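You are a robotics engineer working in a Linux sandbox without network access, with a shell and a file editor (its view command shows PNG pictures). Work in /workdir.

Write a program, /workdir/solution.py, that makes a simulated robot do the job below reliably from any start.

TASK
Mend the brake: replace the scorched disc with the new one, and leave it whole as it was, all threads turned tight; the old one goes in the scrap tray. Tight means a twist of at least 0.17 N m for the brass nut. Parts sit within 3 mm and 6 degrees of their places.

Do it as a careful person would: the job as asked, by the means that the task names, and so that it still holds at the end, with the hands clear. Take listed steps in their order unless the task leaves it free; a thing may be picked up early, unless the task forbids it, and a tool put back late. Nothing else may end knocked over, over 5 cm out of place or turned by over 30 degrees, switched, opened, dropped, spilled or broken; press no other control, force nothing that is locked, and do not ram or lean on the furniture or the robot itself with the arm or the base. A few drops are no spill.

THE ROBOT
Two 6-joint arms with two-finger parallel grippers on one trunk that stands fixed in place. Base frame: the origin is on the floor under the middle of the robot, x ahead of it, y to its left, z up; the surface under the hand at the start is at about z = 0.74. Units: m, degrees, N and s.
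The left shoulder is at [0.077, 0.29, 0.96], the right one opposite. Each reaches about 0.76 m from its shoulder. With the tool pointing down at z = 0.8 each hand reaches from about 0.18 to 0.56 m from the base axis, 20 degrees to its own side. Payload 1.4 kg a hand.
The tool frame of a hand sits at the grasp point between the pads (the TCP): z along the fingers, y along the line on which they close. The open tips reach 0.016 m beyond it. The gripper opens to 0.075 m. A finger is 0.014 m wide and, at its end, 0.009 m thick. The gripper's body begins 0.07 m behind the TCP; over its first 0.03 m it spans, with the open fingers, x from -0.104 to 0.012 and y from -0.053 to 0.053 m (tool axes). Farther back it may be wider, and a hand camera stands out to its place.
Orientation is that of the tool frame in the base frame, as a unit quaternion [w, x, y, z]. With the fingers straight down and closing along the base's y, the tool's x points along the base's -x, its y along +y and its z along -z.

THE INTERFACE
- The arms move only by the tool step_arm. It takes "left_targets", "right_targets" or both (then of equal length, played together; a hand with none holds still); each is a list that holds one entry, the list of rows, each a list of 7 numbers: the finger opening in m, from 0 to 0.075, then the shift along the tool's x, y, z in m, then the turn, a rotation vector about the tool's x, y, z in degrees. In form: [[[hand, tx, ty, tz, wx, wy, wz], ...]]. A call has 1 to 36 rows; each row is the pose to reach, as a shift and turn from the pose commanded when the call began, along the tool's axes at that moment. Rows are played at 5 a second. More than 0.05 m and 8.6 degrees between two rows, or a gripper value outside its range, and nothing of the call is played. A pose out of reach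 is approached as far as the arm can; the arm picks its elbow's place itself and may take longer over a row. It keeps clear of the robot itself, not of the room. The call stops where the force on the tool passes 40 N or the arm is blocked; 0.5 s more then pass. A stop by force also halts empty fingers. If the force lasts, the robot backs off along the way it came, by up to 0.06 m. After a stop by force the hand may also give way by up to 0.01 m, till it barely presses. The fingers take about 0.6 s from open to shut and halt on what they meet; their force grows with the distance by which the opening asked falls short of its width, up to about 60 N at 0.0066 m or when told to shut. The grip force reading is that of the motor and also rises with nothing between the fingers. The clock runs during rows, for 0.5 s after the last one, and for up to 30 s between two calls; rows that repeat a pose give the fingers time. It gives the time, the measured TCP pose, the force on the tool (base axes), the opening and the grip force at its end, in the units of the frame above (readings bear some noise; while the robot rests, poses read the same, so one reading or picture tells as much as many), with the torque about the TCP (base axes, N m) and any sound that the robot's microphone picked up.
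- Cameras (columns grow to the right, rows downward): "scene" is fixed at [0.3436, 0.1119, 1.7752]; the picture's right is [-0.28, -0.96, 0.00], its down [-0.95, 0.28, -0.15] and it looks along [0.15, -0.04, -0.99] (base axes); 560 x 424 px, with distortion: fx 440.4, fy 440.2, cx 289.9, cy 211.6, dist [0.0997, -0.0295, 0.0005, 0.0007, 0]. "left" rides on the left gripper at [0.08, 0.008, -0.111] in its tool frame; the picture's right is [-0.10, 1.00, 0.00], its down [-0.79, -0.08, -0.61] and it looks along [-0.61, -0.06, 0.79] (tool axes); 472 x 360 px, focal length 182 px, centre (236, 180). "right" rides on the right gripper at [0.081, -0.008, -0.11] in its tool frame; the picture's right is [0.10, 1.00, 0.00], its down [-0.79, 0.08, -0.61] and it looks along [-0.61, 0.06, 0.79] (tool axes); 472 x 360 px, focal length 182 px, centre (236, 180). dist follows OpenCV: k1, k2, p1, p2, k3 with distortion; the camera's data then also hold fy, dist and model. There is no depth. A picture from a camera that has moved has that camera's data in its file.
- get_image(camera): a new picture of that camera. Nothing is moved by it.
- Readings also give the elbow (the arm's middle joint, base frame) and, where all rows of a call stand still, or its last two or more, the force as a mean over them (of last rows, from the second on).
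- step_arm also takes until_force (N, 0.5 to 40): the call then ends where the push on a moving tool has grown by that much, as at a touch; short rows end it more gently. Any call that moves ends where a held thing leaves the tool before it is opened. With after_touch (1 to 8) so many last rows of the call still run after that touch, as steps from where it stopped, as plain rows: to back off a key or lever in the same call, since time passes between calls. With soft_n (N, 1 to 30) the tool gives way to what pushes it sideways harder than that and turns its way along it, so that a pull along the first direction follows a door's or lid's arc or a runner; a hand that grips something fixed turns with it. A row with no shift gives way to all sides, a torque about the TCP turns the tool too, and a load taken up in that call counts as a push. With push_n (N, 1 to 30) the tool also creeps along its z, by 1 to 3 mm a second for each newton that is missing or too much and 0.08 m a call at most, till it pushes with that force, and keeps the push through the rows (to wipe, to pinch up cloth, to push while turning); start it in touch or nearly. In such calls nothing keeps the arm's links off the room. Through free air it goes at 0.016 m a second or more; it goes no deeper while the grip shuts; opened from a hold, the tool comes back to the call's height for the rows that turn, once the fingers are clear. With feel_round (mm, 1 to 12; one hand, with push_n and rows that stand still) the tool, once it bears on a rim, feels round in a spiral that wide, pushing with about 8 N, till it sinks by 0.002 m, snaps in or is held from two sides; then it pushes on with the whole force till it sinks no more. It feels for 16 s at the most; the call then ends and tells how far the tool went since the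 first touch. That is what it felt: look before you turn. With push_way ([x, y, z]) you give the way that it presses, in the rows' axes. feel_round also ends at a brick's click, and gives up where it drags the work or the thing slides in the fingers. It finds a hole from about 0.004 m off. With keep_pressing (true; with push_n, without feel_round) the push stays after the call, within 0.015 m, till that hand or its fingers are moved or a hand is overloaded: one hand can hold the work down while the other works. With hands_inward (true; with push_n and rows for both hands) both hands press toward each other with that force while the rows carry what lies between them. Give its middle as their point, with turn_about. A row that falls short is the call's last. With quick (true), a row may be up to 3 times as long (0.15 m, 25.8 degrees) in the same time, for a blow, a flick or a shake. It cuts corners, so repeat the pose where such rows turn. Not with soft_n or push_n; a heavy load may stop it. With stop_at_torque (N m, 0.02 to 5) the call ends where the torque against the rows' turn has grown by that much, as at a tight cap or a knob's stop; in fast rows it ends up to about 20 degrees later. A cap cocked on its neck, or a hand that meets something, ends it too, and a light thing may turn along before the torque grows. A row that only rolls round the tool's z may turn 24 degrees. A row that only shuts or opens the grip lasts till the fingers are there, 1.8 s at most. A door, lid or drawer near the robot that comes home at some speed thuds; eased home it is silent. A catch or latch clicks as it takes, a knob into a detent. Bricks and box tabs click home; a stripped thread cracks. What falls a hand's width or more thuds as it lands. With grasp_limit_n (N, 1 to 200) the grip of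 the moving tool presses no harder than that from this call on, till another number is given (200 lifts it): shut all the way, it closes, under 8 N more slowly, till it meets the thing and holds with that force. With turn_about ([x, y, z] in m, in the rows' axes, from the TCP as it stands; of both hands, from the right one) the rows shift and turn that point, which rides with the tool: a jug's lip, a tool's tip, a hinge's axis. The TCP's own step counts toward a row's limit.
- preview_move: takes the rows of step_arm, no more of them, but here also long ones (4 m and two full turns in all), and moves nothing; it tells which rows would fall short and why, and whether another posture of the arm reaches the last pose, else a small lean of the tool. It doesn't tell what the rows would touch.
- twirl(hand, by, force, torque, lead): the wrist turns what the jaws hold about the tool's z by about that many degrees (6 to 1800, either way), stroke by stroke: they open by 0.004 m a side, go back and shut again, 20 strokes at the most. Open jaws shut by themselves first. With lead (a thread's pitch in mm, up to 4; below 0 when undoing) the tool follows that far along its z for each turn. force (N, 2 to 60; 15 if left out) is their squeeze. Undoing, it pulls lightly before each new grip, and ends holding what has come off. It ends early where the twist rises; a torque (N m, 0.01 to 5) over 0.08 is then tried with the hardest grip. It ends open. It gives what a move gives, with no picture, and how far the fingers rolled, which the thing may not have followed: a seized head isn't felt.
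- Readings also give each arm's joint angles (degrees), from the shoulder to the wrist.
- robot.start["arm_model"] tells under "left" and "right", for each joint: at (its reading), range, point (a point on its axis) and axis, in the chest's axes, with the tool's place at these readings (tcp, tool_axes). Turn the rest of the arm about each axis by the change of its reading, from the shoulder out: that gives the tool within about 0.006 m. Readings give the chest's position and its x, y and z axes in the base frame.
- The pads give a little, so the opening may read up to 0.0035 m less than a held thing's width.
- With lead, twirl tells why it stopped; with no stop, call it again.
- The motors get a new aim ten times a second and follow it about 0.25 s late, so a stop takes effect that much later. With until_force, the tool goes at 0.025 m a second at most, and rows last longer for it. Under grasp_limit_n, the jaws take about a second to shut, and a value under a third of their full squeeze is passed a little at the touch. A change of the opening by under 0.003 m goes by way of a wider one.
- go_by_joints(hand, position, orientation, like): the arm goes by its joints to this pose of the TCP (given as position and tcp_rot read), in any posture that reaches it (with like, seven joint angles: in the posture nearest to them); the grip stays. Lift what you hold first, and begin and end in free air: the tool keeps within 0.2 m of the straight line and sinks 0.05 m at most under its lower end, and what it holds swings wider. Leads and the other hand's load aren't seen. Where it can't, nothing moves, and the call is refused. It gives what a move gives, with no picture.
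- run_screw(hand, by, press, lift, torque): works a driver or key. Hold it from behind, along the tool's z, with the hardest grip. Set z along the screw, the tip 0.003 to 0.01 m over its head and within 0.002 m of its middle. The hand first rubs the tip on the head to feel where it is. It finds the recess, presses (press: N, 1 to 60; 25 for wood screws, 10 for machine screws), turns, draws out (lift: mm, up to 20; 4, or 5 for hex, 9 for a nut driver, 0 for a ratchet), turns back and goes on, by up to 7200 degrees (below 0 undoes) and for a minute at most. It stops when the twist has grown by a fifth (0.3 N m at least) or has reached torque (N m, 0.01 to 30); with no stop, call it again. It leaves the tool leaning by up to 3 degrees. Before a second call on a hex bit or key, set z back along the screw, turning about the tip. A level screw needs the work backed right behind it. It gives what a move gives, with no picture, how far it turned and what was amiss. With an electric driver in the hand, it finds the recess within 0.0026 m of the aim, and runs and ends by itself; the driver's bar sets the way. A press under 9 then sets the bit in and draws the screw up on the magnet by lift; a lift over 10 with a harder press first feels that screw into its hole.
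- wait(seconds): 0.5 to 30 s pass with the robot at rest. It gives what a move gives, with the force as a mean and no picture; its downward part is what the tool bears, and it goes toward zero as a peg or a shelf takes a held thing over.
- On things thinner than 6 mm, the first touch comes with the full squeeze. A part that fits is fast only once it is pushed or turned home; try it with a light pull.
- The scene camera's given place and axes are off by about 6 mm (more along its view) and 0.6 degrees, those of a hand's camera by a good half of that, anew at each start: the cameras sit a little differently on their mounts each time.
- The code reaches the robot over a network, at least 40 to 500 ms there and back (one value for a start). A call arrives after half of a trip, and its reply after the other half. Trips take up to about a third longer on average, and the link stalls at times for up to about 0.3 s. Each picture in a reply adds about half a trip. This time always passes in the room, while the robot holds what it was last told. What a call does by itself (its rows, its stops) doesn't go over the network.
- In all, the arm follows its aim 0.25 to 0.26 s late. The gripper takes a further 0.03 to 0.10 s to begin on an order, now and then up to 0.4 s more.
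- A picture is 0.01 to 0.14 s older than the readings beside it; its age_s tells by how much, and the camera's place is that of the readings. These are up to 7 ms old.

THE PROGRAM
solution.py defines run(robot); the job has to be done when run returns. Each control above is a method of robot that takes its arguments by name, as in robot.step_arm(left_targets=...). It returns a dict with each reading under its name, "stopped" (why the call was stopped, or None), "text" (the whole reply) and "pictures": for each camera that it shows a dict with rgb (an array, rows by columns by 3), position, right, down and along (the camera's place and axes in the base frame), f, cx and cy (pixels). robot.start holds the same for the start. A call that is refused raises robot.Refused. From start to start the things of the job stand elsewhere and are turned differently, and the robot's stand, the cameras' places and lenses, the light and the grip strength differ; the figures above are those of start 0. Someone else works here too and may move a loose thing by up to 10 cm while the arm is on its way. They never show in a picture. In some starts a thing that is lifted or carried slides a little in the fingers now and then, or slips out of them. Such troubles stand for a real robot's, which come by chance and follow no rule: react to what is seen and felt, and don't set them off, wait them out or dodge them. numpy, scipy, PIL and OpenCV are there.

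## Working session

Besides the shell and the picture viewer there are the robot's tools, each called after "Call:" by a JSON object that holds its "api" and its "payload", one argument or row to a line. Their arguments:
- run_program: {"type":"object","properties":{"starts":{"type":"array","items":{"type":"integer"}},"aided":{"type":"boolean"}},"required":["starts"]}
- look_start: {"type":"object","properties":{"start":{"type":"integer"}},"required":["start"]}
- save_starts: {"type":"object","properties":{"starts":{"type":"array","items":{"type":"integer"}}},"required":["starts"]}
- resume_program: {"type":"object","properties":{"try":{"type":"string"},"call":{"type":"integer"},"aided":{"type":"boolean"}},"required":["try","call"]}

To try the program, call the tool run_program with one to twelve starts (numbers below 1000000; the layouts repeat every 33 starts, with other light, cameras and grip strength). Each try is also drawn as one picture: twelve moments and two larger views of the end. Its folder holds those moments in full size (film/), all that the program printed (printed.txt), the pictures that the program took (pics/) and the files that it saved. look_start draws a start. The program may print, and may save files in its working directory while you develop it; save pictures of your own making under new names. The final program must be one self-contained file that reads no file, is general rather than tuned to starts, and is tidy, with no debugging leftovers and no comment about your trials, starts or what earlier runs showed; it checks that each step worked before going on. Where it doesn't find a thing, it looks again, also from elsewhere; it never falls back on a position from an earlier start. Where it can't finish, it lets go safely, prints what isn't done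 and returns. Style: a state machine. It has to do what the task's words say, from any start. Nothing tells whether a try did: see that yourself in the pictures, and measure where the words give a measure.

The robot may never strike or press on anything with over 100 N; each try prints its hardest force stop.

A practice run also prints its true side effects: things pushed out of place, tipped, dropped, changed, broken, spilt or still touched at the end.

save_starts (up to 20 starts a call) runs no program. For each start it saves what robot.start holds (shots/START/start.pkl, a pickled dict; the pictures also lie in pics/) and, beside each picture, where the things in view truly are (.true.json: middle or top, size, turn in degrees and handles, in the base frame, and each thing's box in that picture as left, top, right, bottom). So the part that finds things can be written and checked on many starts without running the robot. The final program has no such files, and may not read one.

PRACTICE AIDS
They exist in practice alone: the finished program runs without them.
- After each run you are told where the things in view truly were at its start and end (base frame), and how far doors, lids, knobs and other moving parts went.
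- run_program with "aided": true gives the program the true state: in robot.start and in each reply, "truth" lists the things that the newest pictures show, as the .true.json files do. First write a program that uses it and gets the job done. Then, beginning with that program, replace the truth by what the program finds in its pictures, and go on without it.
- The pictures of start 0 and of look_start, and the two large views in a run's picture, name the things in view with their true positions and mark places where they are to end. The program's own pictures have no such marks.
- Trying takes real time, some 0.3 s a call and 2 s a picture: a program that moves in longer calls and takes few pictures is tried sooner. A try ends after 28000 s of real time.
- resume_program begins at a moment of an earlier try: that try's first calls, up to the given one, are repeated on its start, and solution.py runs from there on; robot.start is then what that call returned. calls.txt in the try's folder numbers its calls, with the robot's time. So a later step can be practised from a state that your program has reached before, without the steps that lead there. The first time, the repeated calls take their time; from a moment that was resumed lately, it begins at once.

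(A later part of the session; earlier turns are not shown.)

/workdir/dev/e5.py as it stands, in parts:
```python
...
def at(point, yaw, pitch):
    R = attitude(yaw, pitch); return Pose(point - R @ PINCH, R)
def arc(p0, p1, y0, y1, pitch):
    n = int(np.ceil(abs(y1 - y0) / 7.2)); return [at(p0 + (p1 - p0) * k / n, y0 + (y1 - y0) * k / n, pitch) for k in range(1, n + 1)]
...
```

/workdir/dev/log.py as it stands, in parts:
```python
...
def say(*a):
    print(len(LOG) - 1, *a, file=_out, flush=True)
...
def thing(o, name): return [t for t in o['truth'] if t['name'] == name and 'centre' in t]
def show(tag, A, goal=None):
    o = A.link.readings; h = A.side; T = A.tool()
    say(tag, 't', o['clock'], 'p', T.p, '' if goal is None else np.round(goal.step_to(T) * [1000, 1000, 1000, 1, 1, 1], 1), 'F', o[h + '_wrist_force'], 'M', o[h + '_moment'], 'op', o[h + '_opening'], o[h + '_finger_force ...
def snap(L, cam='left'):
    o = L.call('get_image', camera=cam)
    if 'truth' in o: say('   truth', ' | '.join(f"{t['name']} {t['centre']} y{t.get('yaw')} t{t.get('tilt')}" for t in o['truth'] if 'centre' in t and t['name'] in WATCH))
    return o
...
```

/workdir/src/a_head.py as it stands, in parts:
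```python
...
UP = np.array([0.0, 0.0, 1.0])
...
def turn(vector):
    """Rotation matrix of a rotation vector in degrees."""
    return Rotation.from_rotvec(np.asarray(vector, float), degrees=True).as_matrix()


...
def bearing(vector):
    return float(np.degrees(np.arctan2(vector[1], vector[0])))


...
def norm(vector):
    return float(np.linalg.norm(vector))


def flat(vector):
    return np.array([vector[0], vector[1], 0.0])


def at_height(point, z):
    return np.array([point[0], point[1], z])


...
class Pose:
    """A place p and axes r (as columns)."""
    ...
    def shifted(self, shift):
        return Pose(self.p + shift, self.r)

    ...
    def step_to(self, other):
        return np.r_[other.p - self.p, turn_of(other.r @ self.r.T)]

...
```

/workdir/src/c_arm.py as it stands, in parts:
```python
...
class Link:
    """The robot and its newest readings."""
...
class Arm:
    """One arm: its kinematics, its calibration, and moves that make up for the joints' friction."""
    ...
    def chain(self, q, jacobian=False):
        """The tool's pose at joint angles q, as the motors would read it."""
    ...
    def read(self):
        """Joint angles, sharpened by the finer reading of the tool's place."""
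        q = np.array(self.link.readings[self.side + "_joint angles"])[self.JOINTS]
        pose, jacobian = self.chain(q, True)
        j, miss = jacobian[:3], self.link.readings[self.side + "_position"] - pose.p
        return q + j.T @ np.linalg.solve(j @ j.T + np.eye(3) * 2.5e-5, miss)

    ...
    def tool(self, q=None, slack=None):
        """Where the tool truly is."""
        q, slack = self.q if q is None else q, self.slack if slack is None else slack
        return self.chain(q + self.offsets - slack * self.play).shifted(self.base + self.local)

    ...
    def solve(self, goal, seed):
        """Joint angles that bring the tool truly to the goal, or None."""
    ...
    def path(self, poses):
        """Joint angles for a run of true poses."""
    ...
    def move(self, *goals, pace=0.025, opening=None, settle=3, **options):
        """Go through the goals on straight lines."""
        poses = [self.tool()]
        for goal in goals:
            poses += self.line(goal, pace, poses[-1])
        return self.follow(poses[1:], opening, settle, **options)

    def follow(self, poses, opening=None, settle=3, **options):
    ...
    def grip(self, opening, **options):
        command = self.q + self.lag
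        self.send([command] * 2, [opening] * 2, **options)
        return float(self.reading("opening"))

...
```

```bash
cd /workdir && cat runs/007_start14/dev.txt | cut -c1-260 | head -120; ls runs/007_start14 runs/007_start14/pics; tail -5 runs/007_start14/calls.txt | cut -c1-200
```

```text
1 view t 2.8 p [0.3763 0.1719 0.8788] [-0.9  0.6 -1.2  0.2  0.2  0.1] F [-3.0, 1.1, -0.6] M [-0.02, 0.08, 0.05] op 0.0752 0.0 lag [ 0.3  1.1 -1.1 -0.7  0.5 -0.6]
2    truth brass nut [0.444, 0.16, 0.798] y-90.0 t0 | brass nut [0.386, 0.194, 0.798] y-90.0 t0 | brass nut [0.386, 0.126, 0.798] y-90.0 t0
2 look q 0.55 surprise [ 0.1  1.7  1.7  0.5  0.1 -0.8] off [ 0.1  0.   0.   0.3  0.3 -0.8] local [0. 0. 0.] play 0.15
3 view t 5.9 p [0.4048 0.1608 0.8536] [-0.2  0.8 -1.4  0.4  0.5  0.2] F [-3.1, 1.3, -1.0] M [0.02, -0.04, 0.06] op 0.0752 0.2 lag [-0.3  0.7 -0.5  0.2 -0.8 -0.6]
4    truth brass nut [0.444, 0.16, 0.798] y-90.0 t0 | brass nut [0.386, 0.194, 0.798] y-90.0 t0 | brass nut [0.386, 0.126, 0.798] y-90.0 t0
4 look q 0.58 surprise [-0.1  0.5 -0.   0.9 -0.3  0.4] off [ 0.2  0.1  0.   0.2  0.8 -0.5] local [-0. -0. -0.] play 0.12
5 view t 10.1 p [0.4042 0.1599 0.8528] [-0.8 -0.1 -2.2  0.1  0.4 -0.1] F [-3.3, 2.0, -0.7] M [-0.05, -0.04, -0.05] op 0.0752 0.0 lag [ 0.3  0.8 -0.9  0.6  0.7  0.5]
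6    truth brass nut [0.444, 0.16, 0.798] y-90.0 t0 | brass nut [0.386, 0.194, 0.798] y-90.0 t0 | brass nut [0.386, 0.126, 0.798] y-90.0 t0
6 look q 0.57 surprise [-0.3 -0.2 -0.1 -0.4 -0.2 -0.1] off [ 0.4  0.2  0.  -0.   0.7 -0.3] local [-0.3 -0.  -0.1] play 0.11
7 view t 13.0 p [0.4036 0.1608 0.8539] [-1.4  0.8 -1.1  0.3  0.5  0.4] F [3.1, -1.7, 0.0] M [0.04, 0.06, 0.09] op 0.0752 0.2 lag [-0.3 -1.4  1.1 -1.  -0.8 -0.8]
8    truth brass nut [0.444, 0.16, 0.798] y-90.0 t0 | brass nut [0.386, 0.194, 0.798] y-90.0 t0 | brass nut [0.386, 0.126, 0.798] y-90.0 t0
8 look q 0.57 surprise [-0.6  0.3 -0.7  0.5 -0.   0.1] off [ 0.  -0.2  0.6 -0.1  0.7 -0.7] local [-0.6  0.1 -0.5] play 0.11
9 above t 16.6 p [0.3857 0.1299 0.8357] [ 0.3  1.7 -1.1  0.2 -0.2  0.2] F [-4.3, 2.6, 0.1] M [0.03, -0.06, 0.06] op 0.0402 0.0 lag [ 0.4  1.3 -1.4  1.  -0.8 -0.5]
10    truth brass nut [0.444, 0.16, 0.798] y-90.0 t0 | brass nut [0.386, 0.194, 0.798] y-90.0 t0 | brass nut [0.386, 0.126, 0.798] y-90.0 t0
10 look q 0.55 surprise [1.5 1.2 0.2 0.1 0.8 0.2] off [ 0.1 -0.4  1.  -0.2  0.7 -0.6] local [ 0.7  0.8 -0.4] play 0.13
11 at t 18.6 p [0.3841 0.1307 0.8147] [-1.4  2.5 -2.1  0.3  0.   0.1] F [0.0, 0.7, 1.9] M [0.07, 0.02, -0.06] op 0.0402 0.0 lag [ 0.4  1.2  0.3 -0.3 -0.8  0.5]
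12    truth brass nut [0.444, 0.16, 0.798] y-90.0 t0 | brass nut [0.386, 0.194, 0.798] y-90.0 t0 | brass nut [0.386, 0.126, 0.798] y-90.0 t0
12 look q 0.56 surprise [-0.   0.2 -0.6 -0.2 -0.4  0. ] off [-0.  -0.4  1.  -0.3  0.7 -0.7] local [ 0.4  0.8 -0.8] play 0.15
13 grip t 20.1 p [0.3851 0.1307 0.8137] [-0.4  2.4 -3.1  0.2 -0.3  0.2] F [-1.0, 1.7, 3.3] M [-0.06, 0.05, -0.02] op 0.0231 39.9 lag [ 0.4  1.2  0.3 -0.  -0.9  0.5]
14 turned t 24.7 p [0.3866 0.1264 0.8159] [ 2.8  1.2 -0.9  0.5 -1.  -0.1] F [-1.0, -1.0, -4.9] M [0.05, 0.11, -0.09] op 0.0224 37.9 lag [-0.4 -1.2 -1.4  1.  -0.4  0.6]
15    truth brass nut [0.442, 0.162, 0.799] y-86.0 t0 | brass nut [0.382, 0.192, 0.798] y-86.0 t0 | brass nut [0.386, 0.125, 0.799] y16.0 t0
16 pull t 26.2 p [0.3833 0.1276 0.8162] [-0.6  2.4 -1.6  0.6 -0.1  0.1] F [-2.0, 0.3, -8.1] M [-0.01, -0.21, 0.0] op 0.0224 38.3 lag [-0.2 -1.8 -1.4  1.  -0.8  0.5]
18 open t 30.0 p [0.3843 0.1284 0.8154] [ 0.5  3.2 -2.4  0.7 -0.3  0.3] F [-0.1, 0.1, -0.1] M [0.03, 0.0, 0.04] op 0.0395 0.0 lag [ 0.4 -1.8 -1.4  1.2 -1.  -0.5]
19 back t 34.8 p [0.3817 0.13   0.8201] [-3.7  1.8  2.2  0.4  1.1  0.1] F [-0.4, 0.3, -2.4] M [0.02, -0.07, 0.07] op 0.0395 0.1 lag [ 0.4 -1.1 -0.5 -1.  -0.3 -0.6]
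19 real 32.69910717010498
20 grip t 36.2 p [0.3829 0.1295 0.8205] [-2.5  1.3  2.6  0.3  0.9 -0.1] F [-0.1, 0.7, 0.1] M [0.0, -0.03, 0.08] op 0.0225 39.0 lag [ 0.3 -1.1 -0.4 -0.9 -0.4 -0.4]
21 turned t 40.8 p [0.3806 0.1262 0.8204] [-3.2  1.   2.6 -0.1  0.9 -0.1] F [-1.8, 1.5, -0.4] M [-0.27, -0.03, -0.08] op 0.0225 38.5 lag [-0.1 -1.  -0.9 -0.3  0.8  0.7]
22    truth brass nut [0.441, 0.161, 0.798] y-89.0 t0 | brass nut [0.382, 0.194, 0.798] y-89.0 t0 | brass nut [0.383, 0.126, 0.799] y137.0 t0
23 pull t 42.3 p [0.3808 0.1257 0.8208] [-3.   0.5  3.  -0.1  0.7  0.1] F [-1.4, 2.1, -1.3] M [-0.27, -0.02, -0.04] op 0.0225 38.1 lag [ 0.3 -1.4 -1.2 -0.9  0.8  0.5]
25 open t 45.3 p [0.381  0.1263 0.82  ] [-2.8  1.1  2.2 -0.1  0.8  0.1] F [0.5, -0.2, -0.5] M [-0.02, -0.04, 0.03] op 0.0397 0.1 lag [ 0.4  1.5  1.1 -1.1  0.9 -0.4]
26 back t 50.1 p [0.3836 0.1304 0.8174] [-1.8  2.2 -0.5  0.7  0.7  0.4] F [-3.5, 3.1, 0.3] M [0.02, -0.06, 0.03] op 0.0397 0.0 lag [ 0.3  0.9 -0.6 -0.2 -0.8 -0.8]
26 real 33.791876792907715
27 grip t 51.7 p [0.3829 0.1304 0.8174] [-2.6  2.2 -0.4  0.6  0.9  0.2] F [-3.3, 1.8, 0.2] M [-0.02, -0.08, 0.08] op 0.0229 39.2 lag [ 0.3  0.9 -0.6 -0.4 -0.7 -0.6]
28 turned t 56.4 p [0.3805 0.1258 0.8186] [-3.3  0.6  0.7 -0.3  0.8 -0.5] F [-0.4, 0.0, -5.2] M [-0.26, -0.1, -0.02] op 0.0229 38.9 lag [-0.2 -1.1 -1.2  0.3  0.8  0.8]
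29    truth brass nut [0.441, 0.161, 0.798] y-89.0 t0 | brass nut [0.382, 0.194, 0.798] y-89.0 t0 | brass nut [0.383, 0.126, 0.799] y-105.0 t0
30 pull t 57.8 p [0.38   0.1258 0.8187] [-3.8  0.6  0.9 -0.2  0.9 -0. ] F [-1.7, 1.1, -8.0] M [-0.26, 0.02, -0.08] op 0.0229 38.9 lag [ 0.4 -1.5 -1.4  0.9  0.8  0.6]
32 open t 60.8 p [0.3803 0.126  0.8177] [-3.5  0.8 -0.1 -0.2  1.1  0.1] F [-0.3, -0.3, -0.5] M [-0.02, 0.02, 0.01] op 0.04 0.1 lag [ 0.4  1.1 -0.9 -1.   1.   0.6]
33 back t 65.6 p [0.3878 0.13   0.8195] [ 2.4  1.8  1.7  0.6 -0.5  0.6] F [0.0, 0.6, -2.4] M [0.02, -0.06, 0.06] op 0.04 0.0 lag [ 0.3 -1.1 -0.7  0.6 -0.8 -0.8]
33 real 26.847967386245728
34 grip t 67.2 p [0.3835 0.1301 0.8198] [-2.   1.9  1.9  0.6  0.5  0.5] F [-2.4, 0.3, 0.5] M [0.0, 0.04, 0.02] op 0.0226 39.2 lag [ 0.2 -1.1 -0.6 -0.4 -0.3 -0.8]
35 turned t 71.9 p [0.3808 0.126  0.8198] [-3.   0.8  2.   0.   0.7 -0.5] F [-1.9, -0.3, -0.3] M [-0.02, 0.09, -0.06] op 0.0226 39.5 lag [-0.2 -1.  -1.  -0.   0.8  0.8]
36    truth brass nut [0.441, 0.161, 0.798] y-89.0 t0 | brass nut [0.382, 0.194, 0.798] y-89.0 t0 | brass nut [0.383, 0.126, 0.8] y15.0 t0
37 pull t 73.3 p [0.3807 0.126  0.82  ] [-3.1  0.9  1.2  0.   0.7  0.2] F [-2.6, 1.3, -3.6] M [-0.12, 0.05, -0.08] op 0.0226 39.3 lag [ 0.3 -1.6 -1.4  0.8  0.8  0.3]
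39 open t 76.3 p [0.3807 0.126  0.8195] [-3.1  0.8  0.7  0.   0.8  0.2] F [0.3, 0.0, -0.5] M [-0.04, 0.03, -0.02] op 0.0394 0.2 lag [ 0.3  1.3 -1.3 -1.2  0.9 -0.6]
40 back t 81.2 p [0.3889 0.1282 0.8189] [ 3.5 -0.   0.1  0.2 -0.6  0.8] F [-2.9, 1.9, 0.6] M [0.06, -0.05, 0.04] op 0.0394 0.0 lag [ 0.3  0.9 -0.6  1.  -0.8 -0.8]
40 real 27.269601345062256
41 grip t 82.7 p [0.3835 0.1285 0.8185] [-1.9  0.3 -0.3  0.3  0.7  0.3] F [-4.4, 1.8, -0.9] M [0.01, -0.03, 0.06] op 0.0227 38.3 lag [ 0.2  0.9 -0.5 -0.1 -0.2 -0.5]
42 turned t 87.4 p [0.3826 0.1268 0.8197] [-1.2  1.7  0.9 -0.1  0.4 -0.8] F [-1.2, 1.0, -4.3] M [-0.23, -0.06, -0.04] op 0.0227 39.0 lag [-0.  -1.1 -1.1  0.6  0.8  0.8]
43    truth brass nut [0.441, 0.161, 0.798] y-89.0 t0 | brass nut [0.382, 0.194, 0.798] y-89.0 t0 | brass nut [0.383, 0.126, 0.8] y134.0 t0
44 pull t 88.8 p [0.3826 0.1267 0.8197] [-1.2  1.5  0.9 -0.1  0.4  0.3] F [-1.5, 2.2, -7.7] M [-0.27, -0.03, -0.09] op 0.0227 39.3 lag [ 0.4 -1.6 -1.4  1.   0.8  0.5]
46 open t 91.8 p [0.3824 0.127  0.819 ] [-1.4  1.8  0.2  0.   0.6  0.2] F [0.7, -0.2, -0.7] M [0.01, -0.01, 0.0] op 0.0395 0.0 lag [ 0.5  1.2 -1.3 -1.1  0.8 -0.4]
47 back t 96.7 p [0.3896 0.1259 0.8213] [ 4.2 -2.3  2.4 -0.2 -1.   0.7] F [0.1, -0.5, -2.2] M [0.03, -0.04, 0.03] op 0.0395 0.0 lag [ 0.1 -1.1 -0.6  1.  -0.8 -0.8]
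47 real 30.293457984924316
48 grip t 98.2 p [0.3837 0.126  0.8214] [-1.8 -2.2  2.6 -0.1  0.4  0.5] F [-0.4, 1.0, -0.5] M [0.03, 0.04, 0.1] op 0.0229 39.5 lag [ 0.  -1.1 -0.5 -0.3 -0.1 -0.7]
49 turned t 102.8 p [0.3838 0.1268 0.8216] [ 0.   1.6  2.8  0.2 -0.  -0.1] F [-2.4, 2.1, -3.7] M [-0.25, -0.07, -0.05] op 0.0229 39.1 lag [-0.1 -0.9 -0.9  0.4  0.4  0.8]
50    truth brass nut [0.441, 0.161, 0.798] y-89.0 t0 | brass nut [0.382, 0.194, 0.798] y-89.0 t0 | brass nut [0.383, 0.126, 0.8] y-105.0 t0
51 pull t 104.3 p [0.3833 0.1267 0.8216] [-0.5  1.5  2.8  0.1  0.1  0.2] F [-2.8, 3.8, -6.2] M [-0.22, -0.08, -0.06] op 0.0229 38.8 lag [ 0.4 -1.3 -1.3  1.  -0.6  0.5]
53 open t 107.7 p [0.3837 0.1278 0.8207] [-0.1  2.6  1.9  0.3  0.1  0.2] F [-0.9, 0.1, -1.1] M [-0.02, 0.01, 0.0] op 0.0399 0.1 lag [ 0.5  1.5  1.  -1.1 -0.8 -0.4]
54 back t 112.5 p [0.3888 0.1257 0.8191] [ 3.4 -2.5  0.2 -0.1 -0.6  0.4] F [-3.0, 2.4, 0.0] M [0.03, -0.1, 0.05] op 0.0399 0.1 lag [ 0.1  0.9 -0.5  1.  -0.8 -0.8]
54 real 35.23938822746277
55 grip t 113.9 p [0.3834 0.1259 0.8183] [-2.1 -2.3 -0.5  0.   0.7  0.1] F [-2.4, 2.6, -0.1] M [-0.05, -0.07, 0.02] op 0.0225 39.3 lag [-0.1  0.8 -0.5 -0.1 -0.3 -0.8]
56 turned t 118.5 p [0.3841 0.1274 0.8194] [ 0.3  2.3  0.6  0.2  0.  -0.6] F [-0.2, -0.1, -4.3] M [-0.11, 0.03, -0.08] op 0.0225 39.4 lag [-0.1 -1.2 -1.   0.8  0.4  0.8]
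57    truth brass nut [0.441, 0.161, 0.798] y-89.0 t0 | brass nut [0.382, 0.194, 0.798] y-89.0 t0 | brass nut [0.383, 0.126, 0.801] y14.0 t0
58 pull t 120.0 p [0.3836 0.1268 0.8198] [-0.2  1.6 -0.   0.3  0.   0.3] F [-0.2, 3.1, -7.7] M [-0.23, 0.0, -0.04] op 0.0225 40.0 lag [ 0.4 -1.7 -1.4  1.  -0.8  0.3]
60 open t 123.0 p [0.3837 0.1277 0.8186] [-0.1  2.6 -1.2  0.5  0.1  0.3] F [-0.3, 0.8, 0.3] M [0.0, -0.01, -0.02] op 0.0398 0.1 lag [ 0.4  1.1 -1.1 -0.8 -1.  -0.6]
61 back t 127.8 p [0.388  0.1256 0.822 ] [ 2.6 -2.6  2.2 -0.4 -0.5  0.5] F [0.0, 0.4, -1.9] M [0.0, -0.05, 0.04] op 0.0398 0.1 lag [ 0.2 -1.1 -0.5  0.9 -0.5 -0.8]
61 real 27.893452167510986
62 grip t 129.4 p [0.3835 0.1257 0.822 ] [-1.9 -2.6  2.2 -0.3  0.6  0.3] F [-0.7, 1.3, 0.1] M [0.02, -0.03, 0.04] op 0.0227 38.6 lag [ 0.1 -1.2 -0.5 -0.1 -0.  -0.7]
63 turned t 134.0 p [0.3839 0.1273 0.8222] [ 0.1  2.1  2.4  0.2 -0.2 -0.4] F [-1.4, 1.3, -3.6] M [-0.15, 0.02, -0.09] op 0.0227 37.9 lag [-0.1 -0.9 -1.1  0.6  0.3  0.8]
64    truth brass nut [0.441, 0.161, 0.798] y-89.0 t0 | brass nut [0.382, 0.194, 0.798] y-89.0 t0 | brass nut [0.383, 0.126, 0.801] y134.0 t0
65 pull t 135.5 p [0.3836 0.1269 0.8225] [-0.2  1.8  2.7  0.2 -0.1  0.4] F [-0.3, 2.4, -8.3] M [-0.16, 0.0, -0.04] op 0.0226 38.4 lag [ 0.4 -1.3 -1.4  1.  -0.8  0.3]
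67 open t 138.5 p [0.3839 0.1274 0.8217] [0.  2.2 1.8 0.5 0.2 0.2] F [0.2, 0.6, -0.3] M [0.02, 0.01, -0.01] op 0.0397 0.1 lag [ 0.4  1.3 -1.  -1.1 -0.9 -0.5]
68 back t 143.3 p [0.3883 0.1264 0.8201] [ 2.9 -1.8  0.2 -0.2 -0.4  0.7] F [-4.6, 1.6, -0.2] M [0.02, -0.04, 0.08] op 0.0397 0.1 lag [ 0.2  0.9 -0.5  1.  -0.7 -0.8]
68 real 23.59672474861145
69 grip t 144.7 p [0.3833 0.1265 0.8201] [-2.1 -1.7  0.2 -0.1  0.7  0.6] F [-4.5, 2.3, 0.4] M [-0.06, -0.12, 0.09] op 0.0228 39.3 lag [ 0.1  0.9 -0.5 -0.  -0.2 -0.8]
70 turned t 149.3 p [0.3838 0.1269 0.821 ] [-0.   1.7  1.1  0.3 -0.1 -0.5] F [-1.0, 0.9, -4.8] M [-0.15, 0.02, -0.04] op 0.0227 39.1 lag [-0.2 -1.1 -1.1  0.8  0.3  0.8]
71    truth brass nut [0.441, 0.161, 0.798] y-89.0 t0 | brass nut [0.382, 0.194, 0.798] y-89.0 t0 | brass nut [0.383, 0.126, 0.801] y-106.0 t0
72 pull t 150.8 p [0.3835 0.1266 0.8213] [-0.3  1.4  1.5  0.1 -0.   0. ] F [-0.2, 1.7, -6.2] M [-0.15, -0.01, -0.1] op 0.0227 38.8 lag [ 0.4 -1.4 -1.4  1.  -0.6  0.7]
74 open t 153.9 p [0.3835 0.1275 0.8204] [-0.3  2.3  0.5  0.4  0.1  0.1] F [-0.7, 0.5, -0.5] M [0.04, 0.02, -0.04] op 0.0398 0.0 lag [ 0.4  1.3 -0.9 -1.1 -0.9  0.6]
75 back t 158.7 p [0.3872 0.125  0.8211] [ 1.8 -3.2  1.2 -0.1 -0.3  0.5] F [-3.5, 2.3, 0.2] M [0.07, -0.06, 0.04] op 0.0398 0.0 lag [-0.   0.9 -0.2  0.6 -0.7 -0.8]
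75 real 21.467142343521118
76 grip t 160.3 p [0.3836 0.1254 0.821 ] [-1.9 -2.8  1.2 -0.1  0.7  0.3] F [-3.0, 2.0, 0.4] M [-0.02, -0.11, 0.03] op 0.0226 39.1 lag [-0.   0.9 -0.2 -0.2 -0.2 -0.7]
77 turned t 164.9 p [0.3843 0.1274 0.8221] [ 0.5  2.2  2.3  0.6 -0.5 -0.4] F [-1.2, 1.5, -5.0] M [-0.04, 0.14, -0.09] op 0.0226 39.0 lag [-0.3 -0.8 -1.1  0.7 -0.2  0.8]
78    truth brass nut [0.441, 0.161, 0.798] y-89.0 t0 | brass nut [0.382, 0.194, 0.798] y-89.0 t0 | brass nut [0.383, 0.126, 0.802] y14.0 t0
79 pull t 166.4 p [0.3839 0.1269 0.8224] [ 0.1  1.7  1.6  0.5 -0.3 -0. ] F [-1.7, 2.3, -8.1] M [-0.04, -0.03, -0.06] op 0.0226 39.9 lag [-0.3 -1.4 -1.4  1.  -0.8  0.6]
81 open t 169.0 p [0.3852 0.1231 0.8216] [ 1.4 -2.1  0.8 -0.4 -0.2 -0. ] F [-3.0, 1.8, 0.4] M [0.07, 0.02, -0.03] op 0.0395 0.1 lag [-0.3  1.2 -0.7 -0.5 -0.   0.5]
82 back t 173.8 p [0.3857 0.1251 0.8229] [ 0.3 -3.1  2.  -0.6 -0.  -0.1] F [-1.3, 0.3, -1.7] M [0.02, -0.04, 0.04] op 0.0395 0.0 lag [ 0.1 -1.1 -0.7  0.6 -0.  -0.6]
82 real 22.935676336288452
83    truth brass nut [0.441, 0.161, 0.798] y-89.0 t0 | brass nut [0.382, 0.194, 0.798] y-89.0 t0 | brass nut [0.383, 0.126, 0.802] y14.0 t0
runs/007_start14:
calls.txt
dev.txt
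film
film.png
log.pkl
pics
printed.txt
solution.py

runs/007_start14/pics:
000_left.json
000_left.png
000_right.json
000_right.png
000_scene.json
000_scene.png
002_left.json
002_left.png
005_left.json
005_left.png
007_left.json
007_left.png
010_left.json
010_left.png
012_left.json
012_left.png
015_left.json
015_left.png
019_left.json
019_left.png
028_left.json
028_left.png
038_left.json
038_left.png
047_left.json
047_left.png
056_left.json
056_left.png
065_left.json
065_left.png
074_left.json
074_left.png
082_left.json
082_left.png
091_left.json
091_left.png
100_left.json
100_left.png
106_scene.json
106_scene.png
79 166.4 s step_arm
80 167.8 s step_arm
81 169.0 s step_arm
82 173.8 s step_arm
83 173.9 s get_image
```

View /workdir/start0/pics/000_scene.png

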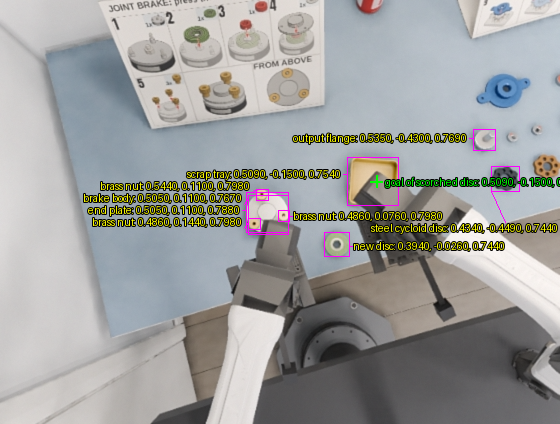

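```bash
cd /workdir && python3 -c "
import pickle,numpy as np
np.set_printoptions(precision=4,suppress=True)
s=pickle.load(open('shots/14/start.pkl','rb'))
m=s['arm_model']['left']
for k,v in m.items(): print(k,np.array(v))
print(s['text'])
"; cat runs/007_start14/printed.txt | head -20; ls runs/007_start14/film
```

```text
at [  6.85   0.97   0.   100.67  78.08  90.13   6.52]
range [[-148.  173.]
 [ -88.  118.]
 [   0.    0.]
 [   2.  175.]
 [ -88.   88.]
 [   2.  178.]
 [-118.  118.]]
point [[ 0.06    0.3    -0.0409]
 [ 0.0799  0.2976  0.    ]
 [ 0.0799  0.2976  0.    ]
 [ 0.0843  0.2971  0.264 ]
 [ 0.3346  0.267   0.2733]
 [ 0.3742  0.2622  0.1995]
 [ 0.3351  0.267   0.164 ]]
axis [[ 0.      0.     -1.    ]
 [ 0.1194  0.9929  0.    ]
 [ 0.      0.      0.    ]
 [ 0.1194  0.9929  0.    ]
 [ 0.1194  0.9929  0.    ]
 [ 0.9928 -0.1194  0.0049]
 [-0.0051 -0.0016  1.    ]]
slides [False False False False False False False]
tcp [0.2918 0.2675 0.0328]
tool_axes [[-1.      0.0059 -0.0051]
 [ 0.0058  1.      0.0017]
 [ 0.0051  0.0016 -1.    ]]
clock: 0.0
left_position: [0.2918, 0.2676, 0.9931]
left_tcp_rot: [0.003, 0.003, 1.0, 0.001]
left_wrist_force: [0.3, -0.7, -0.1]
left_moment: [-0.03, -0.02, -0.01]
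left_opening: 0.0752
left_finger_force: 0.0
left_joint angles: [6.9, 1.0, 0.0, 100.7, 78.1, 90.1, 6.5]
left_elbow: [0.084, 0.2993, 1.2263]
right_position: [0.2669, -0.0482, 0.9657]
right_tcp_rot: [-0.001, -0.006, 1.0, 0.005]
right_wrist_force: [1.1, -0.3, -0.4]
right_moment: [0.02, -0.05, -0.03]
right_opening: 0.0752
right_finger_force: 0.0
right_joint angles: [44.9, 18.1, 0.0, 86.7, 74.8, 89.5, 44.2]
right_elbow: [0.1314, -0.2267, 1.2107]
chest position: [-0.0001, 0.0001, 0.9599]
chest axes: [[1.0, -0.0004, 0.0], [0.0004, 1.0, 0.0], [0.0, 0.0, 1.0]]
00_0s.png
01_13s.png
02_30s.png
03_42s.png
04_56s.png
05_72s.png
06_97s.png
07_113s.png
08_128s.png
09_143s.png
10_174s.png
11_174s.png
```

View /workdir/runs/007_start14/pics/100_left.png

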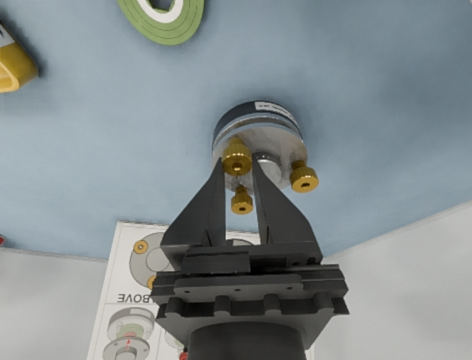

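```bash
cd /workdir && cat >> dev/log.py <<'EOF'
class Replay:
    def __init__(self, robot, path, n):
        self.real, self.log, self.k = robot, pickle.load(open(path, 'rb'))[:n + 1], 0
        self.start = self.log[0][2]
    def __getattr__(self, name):
        def f(**kw):
            self.k += 1
            if self.k < len(self.log):
                assert self.log[self.k][0] == name, (self.k, name)
                return self.log[self.k][2]
            return getattr(self.real, name)(**kw)
        return f
EOF
cat > dev/e6.py <<'EOF'
_main5 = main
def main(robot):
    robot = Replay(robot, '/workdir/runs/007_start14/log.pkl', 83)
    keep = {}
    _s = globals()['setup']
    def s2(r): keep['s'] = _s(r); return keep['s']
    globals()['setup'] = s2
    _main5(robot)
    L, A, B, az = keep['s']
    n = np.array([.383, .126, 0]); az = bearing(n - A.points[0]); pitch = 12; S = 100; z = .810
    p = at_height(n, z)
    A.follow(arc(p, p, az - 60, az - S, pitch), settle=3); show('back', A, at(p, az - S, pitch))
    for i in range(12):
        t0 = time.time(); p = at_height(n, z)
        A.grip(0., grasp_limit_n=25); show('grip', A, at(p, az - S, pitch))
        A.follow(arc(p, p + UP * .0005, az - S, az + S, pitch), settle=2); show('turned', A, at(p, az + S, pitch))
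        o = snap(L); nz = [t for t in thing(o, 'brass nut') if norm(flat(t['centre'] - n)) < .02][0]['centre'][2]; z = nz + .008; p = at_height(n, z)
        z0 = A.tool().p[2]
        A.move(A.tool().shifted(UP * .006)); show('pull', A, at(p, az + S, pitch))
        if A.tool().p[2] > z0 + .003:
            snap(L); A.move(A.tool().shifted(UP * .02)); show('up', A); snap(L); break
        A.move(at(p, az + S, pitch))
        A.grip(.045); show('open', A, at(p, az + S, pitch))
        A.follow(arc(p, p, az + S, az - S, pitch), settle=3); show('back', A, at(p, az - S, pitch)); say('real', time.time() - t0)
EOF
cat src/a_head.py src/b_vision.py src/c_arm.py dev/log.py dev/e4.py dev/e5.py dev/e6.py > solution.py
```

```text
(no output)
```

Call:
{"api": "resume_program", "payload": {
  "try": "007_start14",
  "call": 83,
  "aided": true
}}

```text
start 14: the program ran to its end; ended at 276 s after 45 calls; force stops 0; side effects: brake nut is still touched; picture: runs/008_start14/film.png
truly, at the start (base frame, m): new disc middle [0.423, 0.061, 0.744], turned -16.0 degrees; end plate middle [0.405, 0.16, 0.788], turned -90.0 degrees; brass nut middle [0.444, 0.16, 0.798], turned -90.0 degrees; brass nut middle [0.386, 0.194, 0.798], turned -90.0 degrees; brass nut middle [0.386, 0.126, 0.798], turned -90.0 degrees; scrap tray top [0.401, -0.108, 0.744], turned -148.0 degrees; scrap tray middle [0.401, -0.108, 0.754], turned -148.0 degrees; brake body middle [0.405, 0.16, 0.767], turned -90.0 degrees; steel cycloid disc middle [0.334, -0.399, 0.744], turned -55.0 degrees; output flange middle [0.435, -0.38, 0.769], turned -80.0 degrees
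truly, at the end (base frame, m): new disc middle [0.324, 0.045, 0.744], turned -11.0 degrees; end plate middle [0.401, 0.16, 0.788], turned -87.0 degrees; brass nut middle [0.44, 0.162, 0.798], turned -87.0 degrees; brass nut middle [0.38, 0.193, 0.798], turned -87.0 degrees; brass nut middle [0.384, 0.116, 0.839], turned -53.0 degrees; scrap tray top [0.401, -0.108, 0.744], turned -148.0 degrees; brake body middle [0.401, 0.16, 0.767], turned -87.0 degrees; scrap tray middle [0.401, -0.108, 0.754], turned -148.0 degrees; brake leaflet middle [0.721, 0.246, 0.873], turned -78.0 degrees; steel cycloid disc middle [0.334, -0.399, 0.744], turned -55.0 degrees; output flange middle [0.435, -0.38, 0.769], turned -80.0 degrees
```

```bash
cd /workdir; awk '$1>=83' runs/008_start14/dev.txt | cut -c1-230 | sed 's/brass nut/N/g'; ls runs/008_start14/pics | grep png; tail -3 runs/008_start14/calls.txt
```

```text
83    truth N [0.441, 0.161, 0.798] y-89.0 t0 | N [0.382, 0.194, 0.798] y-89.0 t0 | N [0.383, 0.126, 0.802] y14.0 t0
84 back t 177.1 p [0.3837 0.1242 0.822 ] [-0.7 -3.6  1.3 -0.4  0.4  0.1] F [-5.4, 1.9, -0.8] M [-0.07, 0.02, 0.02] op 0.0396 0.0 lag [-0.   1.  -0.3  0.1  0.8 -0.8]
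85 grip t 178.7 p [0.3818 0.1254 0.822 ] [-2.6 -2.4  1.2  0.   0.9 -0.1] F [-3.6, 2.6, 1.1] M [-0.14, -0.14, 0.04] op 0.0228 23.8 lag [-0.1  0.9 -0.2 -0.5  0.7 -0.7]
87 turned t 186.3 p [0.3825 0.1264 0.8223] [0.2 2.5 1.6 0.7 0.2 0.5] F [-3.6, 1.5, -0.4] M [0.11, -0.15, -0.08] op 0.0227 24.0 lag [-0.2  1.1 -0.4 -0.3 -0.8  0. ]
88    truth N [0.44, 0.161, 0.798] y-88.0 t0 | N [0.381, 0.193, 0.798] y-88.0 t0 | N [0.383, 0.126, 0.802] y-143.0 t0
89 pull t 187.8 p [0.3816 0.1271 0.8237] [-0.7  3.2  3.   0.8  0.4  0.9] F [-0.8, 1.3, -9.1] M [0.0, -0.12, -0.05] op 0.0227 23.7 lag [-0.2 -1.6 -1.4  1.  -0.8 -0.3]
91 open t 190.4 p [0.378  0.1217 0.8188] [-4.3 -2.1 -2.  -0.6  0.8  0.6] F [1.2, 1.0, 0.5] M [0.1, -0.06, 0.04] op 0.0446 0.1 lag [ 0.   1.1  0.5  0.   0.7 -0.7]
93 back t 198.2 p [0.3873 0.1216 0.823 ] [ 2.9 -6.2  2.2 -0.9 -0.4 -1. ] F [-4.1, 1.9, 0.1] M [-0.03, 0.01, 0.05] op 0.0446 0.1 lag [-0.1  1.  -0.1  0.7  0.8  0.1]
93 real 38.55407404899597
94 grip t 200.2 p [0.3822 0.1249 0.8226] [-2.2 -2.9  1.8 -0.1  0.8 -1.1] F [-3.2, 2.3, 1.2] M [-0.08, 0.04, 0.06] op 0.023 23.7 lag [-0.1  1.  -0.1 -0.7  0.7  0.3]
96 turned t 207.8 p [0.3825 0.1262 0.823 ] [0.2 2.4 2.2 0.6 0.  0.6] F [-4.5, 3.8, 0.2] M [0.11, -0.09, -0.08] op 0.023 23.6 lag [-0.2  1.3 -0.7 -0.1 -0.8 -0.1]
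97    truth N [0.44, 0.162, 0.798] y-88.0 t0 | N [0.38, 0.193, 0.798] y-88.0 t0 | N [0.383, 0.126, 0.803] y59.0 t0
98 pull t 209.3 p [0.3819 0.1269 0.8242] [-0.4  3.1  2.5  0.7  0.1  1. ] F [-0.2, 0.2, -8.7] M [0.07, -0.08, -0.07] op 0.023 23.6 lag [-0.2 -1.6 -1.4  1.  -0.8 -0.4]
100 open t 211.8 p [0.3791 0.1206 0.8217] [-3.2 -3.3 -0.1 -1.2  0.8  0.8] F [0.6, 0.0, 2.7] M [0.1, 0.02, 0.01] op 0.0447 0.1 lag [ 0.2  1.3  0.7 -0.5  1.1 -0.7]
102 back t 219.8 p [0.3865 0.1206 0.8243] [ 2.1 -7.2  2.5 -1.3 -0.3 -1.3] F [-2.5, 2.4, -0.3] M [-0.03, -0.01, 0.06] op 0.0447 0.1 lag [-0.1  1.2 -0.3  0.8  0.8  0.4]
102 real 38.236326456069946
103 grip t 221.6 p [0.3815 0.124  0.8238] [-2.9 -3.8  2.  -0.4  0.9 -1.2] F [-2.8, 2.3, 0.4] M [-0.05, -0.03, 0.07] op 0.0229 24.2 lag [-0.1  1.1 -0.2 -0.7  0.6  0.3]
105 turned t 229.2 p [0.3826 0.1266 0.8239] [ 0.3  2.7  2.1  0.6 -0.   0.5] F [-4.1, 3.2, 0.3] M [0.06, -0.13, -0.07] op 0.0229 24.1 lag [-0.2  1.3 -0.7  0.  -0.8  0.1]
106    truth N [0.44, 0.162, 0.798] y-88.0 t0 | N [0.38, 0.193, 0.798] y-88.0 t0 | N [0.383, 0.126, 0.803] y-98.0 t0
107 pull t 230.7 p [0.3823 0.1278 0.8252] [-0.   4.   3.4  0.7  0.1  0.9] F [-1.0, 1.0, -9.6] M [0.07, -0.08, -0.08] op 0.0229 24.0 lag [-0.  -1.7 -1.4  1.  -0.8 -0.2]
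109 open t 233.3 p [0.3824 0.1175 0.8224] [ 0.1 -6.3  0.7 -1.4  0.1  0.4] F [-0.2, -0.2, 1.4] M [0.05, -0.02, -0.02] op 0.0447 0.0 lag [-0.2  1.1  1.2  0.1  1.  -0.7]
111 back t 241.3 p [0.3861 0.1207 0.8247] [ 1.6 -7.1  3.  -1.  -0.2 -1.1] F [-4.4, 3.1, 0.3] M [-0.03, -0.02, 0.03] op 0.0447 0.1 lag [-0.2  1.1  0.   0.3  0.8  0.1]
111 real 38.38391661643982
112 grip t 243.2 p [0.3816 0.1238 0.8247] [-2.8 -4.   2.9 -0.3  0.9 -1.2] F [-1.3, 2.0, 0.9] M [-0.04, 0.04, 0.02] op 0.0227 23.9 lag [-0.2  1.1  0.  -0.9  0.7  0.3]
114 turned t 250.9 p [0.3827 0.1264 0.8248] [ 0.4  2.6  3.   0.8 -0.1  0.7] F [-4.4, 3.6, 1.1] M [0.12, -0.11, -0.07] op 0.0228 23.7 lag [-0.3  1.4 -0.5 -0.3 -0.8 -0.2]
115    truth N [0.44, 0.162, 0.798] y-87.0 t0 | N [0.38, 0.193, 0.798] y-87.0 t0 | N [0.383, 0.125, 0.804] y104.0 t0
116 pull t 252.3 p [0.3817 0.127  0.8262] [-0.5  3.1  3.4  0.9  0.   1.1] F [-1.3, 1.7, -9.6] M [0.05, -0.11, -0.08] op 0.0228 23.9 lag [-0.3 -1.6 -1.4  1.  -0.8 -0.7]
118 open t 254.9 p [0.3804 0.119  0.824 ] [-1.8 -4.9  1.2 -1.4  0.5  1. ] F [0.3, -0.5, 1.4] M [0.09, -0.01, 0.02] op 0.0445 0.0 lag [-0.4  1.3  1.  -0.3  1.4 -0.8]
120 back t 262.9 p [0.3854 0.1195 0.826 ] [ 1.  -8.3  3.3 -1.4 -0.2 -1.1] F [-5.3, 2.5, 0.2] M [-0.03, 0.01, 0.02] op 0.0445 0.0 lag [-0.2  1.3 -0.2  0.6  0.8  0.1]
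120 real 36.77403235435486
121 grip t 264.9 p [0.3806 0.1227 0.8256] [-3.8 -5.1  2.8 -0.7  1.  -1.2] F [-3.4, 2.5, 1.8] M [-0.04, 0.04, 0.07] op 0.0226 23.8 lag [-0.2  1.2 -0.2 -0.8  0.7  0.2]
123 turned t 272.6 p [0.3831 0.1273 0.8261] [ 0.9  3.5  3.4  0.9 -0.2  0.6] F [-3.0, 3.7, 0.5] M [0.14, -0.06, -0.05] op 0.0226 24.1 lag [-0.2  1.4 -0.6 -0.3 -0.8  0. ]
124    truth N [0.44, 0.162, 0.798] y-87.0 t0 | N [0.38, 0.193, 0.798] y-87.0 t0 | N [0.383, 0.125, 0.804] y-53.0 t0
125 pull t 274.0 p [0.3827 0.1219 0.8355] [ 0.4 -1.9 12.8 -1.   0.2  1.1] F [1.0, -0.9, -2.5] M [0.04, -0.06, -0.04] op 0.0226 23.5 lag [-0.1 -0.8 -0.7  0.6  0.8 -0.4]
126    truth N [0.44, 0.162, 0.798] y-87.0 t0 | N [0.38, 0.193, 0.798] y-87.0 t0 | N [0.382, 0.117, 0.813] y-53.0 t3
127 up t 275.5 p [0.3849 0.1212 0.8613]  F [-0.3, 0.2, -2.6] M [0.03, -0.09, -0.04] op 0.0226 24.0 lag [ 0.  -0.4 -0.7  0.6  0.8 -0.4]
128    truth N [0.44, 0.162, 0.798] y-87.0 t0 | N [0.38, 0.193, 0.798] y-87.0 t0 | N [0.384, 0.116, 0.839] y-53.0 t3
106_scene.png
112_left.png
123_left.png
133_left.png
144_left.png
154_left.png
156_left.png
158_left.png
126 274.1 s get_image
127 275.5 s step_arm
128 275.6 s get_image
```

```bash
cd /workdir && cat src/a_head.py src/b_vision.py src/c_arm.py > dev/core.py && cat > dev/t6.py <<'EOF'
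import sys, pickle; sys.path.insert(0,'dev')
from core import *
np.set_printoptions(precision=2, suppress=True, linewidth=200)
LOG = pickle.load(open(sys.argv[1],'rb'))
class R: start = LOG[0][2]
L = Link(R); A = Arm(L,'left')
def meas(o): return Pose(o['left_position'], Rotation.from_quat(np.roll(o['left_tcp_rot'],-1)).as_matrix())
C = A.chain(A.q); qc = A.q.copy(); X=[];Y=[]
for i,(n,kw,o) in enumerate(LOG):
    if n!='step_arm': continue
    r = np.array(kw['left_targets'][0][-1]); C = C @ Pose(r[1:4], turn(r[4:]))
    L.readings=o; q=A.read(); qc=A.solve(C,q)
    p,J = A.chain(q,True); J=J.copy(); J[:3]=np.degrees(J[:3])
    tau = J.T@np.r_[o['left_wrist_force'],o['left_moment']]
    X.append(qc-q);Y.append(tau)
    if i%4==0: print(i,qc-q,tau, p.step_to(meas(o))*[1000,1000,1000,1,1,1])
X=np.array(X);Y=np.array(Y)
for j in range(6):
    k=np.polyfit(Y[:,j],X[:,j],1); print(j,k,'K',-57.3/k[0],'res',np.std(X[:,j]-np.polyval(k,Y[:,j])))
EOF
python3 dev/t6.py runs/008_start14/log.pkl
```

```text
16 [-0.24 -1.78 -1.81  2.59 -1.04  0.39] [ 0.25  2.9   2.29  0.29  0.07 -0.04] [-0.07  0.05  0.    0.02 -0.02 -0.  ]
20 [ 0.34 -1.19 -0.74  0.65 -0.94 -0.44] [-0.29  0.    0.11  0.08  0.12  0.08] [ 0.04 -0.02 -0.02 -0.1   0.05 -0.  ]
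24 [ 0.35  1.27  0.84 -0.28  0.71 -0.51] [-0.31 -1.55 -0.88  0.05 -0.07  0.04] [ 0.14 -0.03  0.    0.07  0.01 -0.03]
28 [-0.15 -1.2  -1.44  1.06  1.1   0.94] [ 0.09  1.64  1.06 -0.12 -0.14  0.01] [ 0.01 -0.08 -0.02  0.05 -0.04  0.06]
32 [ 0.43  1.02 -1.22 -0.82  1.74  0.73] [ 0.14  0.2   0.17  0.04 -0.09  0.01] [ 0.05  0.08  0.12 -0.06  0.02  0.09]
40 [ 0.32  0.9  -0.92  0.74 -0.83 -0.97] [-0.15  0.27  1.14  0.83  0.13  0.15] [ 0.02  0.03 -0.04 -0.01  0.05 -0.08]
44 [ 0.53 -1.64 -1.74  0.81  0.84  1.06] [-0.35  2.86  2.4   0.42  0.09 -0.17] [ 0.05 -0.   -0.07  0.07 -0.07 -0.14]
48 [ 0.13 -1.14 -0.78 -0.68 -0.22 -0.7 ] [-0.35  0.34  0.47  0.26  0.13  0.12] [ 0.02 -0.05 -0.12 -0.02 -0.02  0.13]
52 [ 0.56  1.43  0.64 -1.48 -0.72 -0.38] [-0.54 -2.19 -1.49 -0.05  0.08  0.06] [-0.09 -0.01 -0.05  0.05 -0.   -0.06]
56 [ 0.08 -1.26 -1.33  0.37  0.28  1.18] [ 0.15  1.5   0.97  0.02 -0.09 -0.07] [-0.08 -0.05  0.17  0.02 -0.06 -0.  ]
60 [ 0.57  1.02 -1.43 -0.68 -1.14 -0.22] [-0.19 -0.02  0.16  0.14  0.1  -0.06] [ 0.02  0.04  0.07  0.04 -0.04 -0.04]
68 [ 0.36  0.87 -0.86  0.64 -0.81 -0.84] [ 0.21  0.72  1.79  1.15 -0.11  0.27] [-0.16  0.12  0.06  0.02  0.04  0.05]
72 [ 0.57 -1.49 -1.84  1.02 -0.75  0.98] [-0.41  2.21  1.64  0.17  0.19 -0.15] [ 0.02  0.04 -0.1  -0.06  0.02 -0.11]
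76 [ 0.1   0.85 -0.68 -0.3  -0.35 -0.88] [-0.14  0.26  1.14  0.78  0.08  0.14] [0.11 0.08 0.   0.08 0.06 0.11]
80 [-0.16  1.13 -1.37 -0.62 -1.56  0.57] [-0.3   0.3   2.04  1.53  0.2  -0.29] [-0.02  0.03 -0.06  0.06  0.08  0.05]
84 [ 0.15  0.86 -0.8   0.45  0.39 -0.98] [ 0.34  1.04  2.23  1.37 -0.25  0.25] [-0.05  0.01  0.03  0.06  0.05 -0.07]
92 [ 0.44  0.83 -0.71  0.71 -0.78 -1.51] [-0.01  0.31  1.51  1.12  0.05  0.16] [-0.01  0.11  0.11  0.09  0.05 -0.04]
96 [ 0.06  1.1  -1.1  -0.46 -2.19  0.88] [-0.36  0.69  2.04  1.38  0.37 -0.31] [-0.13 -0.01  0.21  0.04 -0.04 -0.07]
100 [ 0.56  1.07  0.18 -0.69 -0.48 -0.31] [-0.12 -0.95 -0.72 -0.07  0.09  0.03] [-0.03 -0.05 -0.04 -0.13  0.02  0.03]
104 [-0.23  0.91 -0.93  0.43 -1.03  1.71] [-0.35  0.09  1.17  0.96  0.15 -0.23] [ 0.19 -0.05  0.02 -0.12  0.01  0.06]
108 [ 0.86  1.02  0.83 -1.83 -2.3  -0.36] [-1.05 -1.81 -0.97  0.17  0.47  0.  ] [ 0.2   0.06  0.03 -0.07 -0.06 -0.05]
112 [ 0.2   0.7  -0.37 -1.12  0.04 -0.66] [-0.43 -0.01  0.6   0.54  0.13  0.12] [ 0.03  0.12 -0.04 -0.04  0.04 -0.08]
116 [-0.07 -2.03 -1.74  1.13 -2.35  0.12] [-0.24  3.51  2.75  0.39  0.33 -0.13] [ 0.03  0.06  0.12 -0.07  0.02  0.  ]
120 [ 0.05  0.81 -0.58  0.35  0.17 -1.07] [ 0.15  0.71  2.09  1.43 -0.12  0.27] [ 0.13 -0.11 -0.02  0.01  0.03  0.09]
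0 [-0.36  0.15] K 157.3651765308901 res 0.23598497245688824
1 [-0.67  0.56] K 85.5293565061137 res 0.8548265573691042
2 [-0.53 -0.33] K 108.74830989965311 res 0.5080721939130555
3 [-0.03  0.11] K 2269.5957654806407 res 0.9586333846567002
4 [-4.51 -0.13] K 12.69203758442527 res 0.6458394050473322
5 [-4.32 -0.07] K 13.261150442171118 res 0.4682241263274536
```

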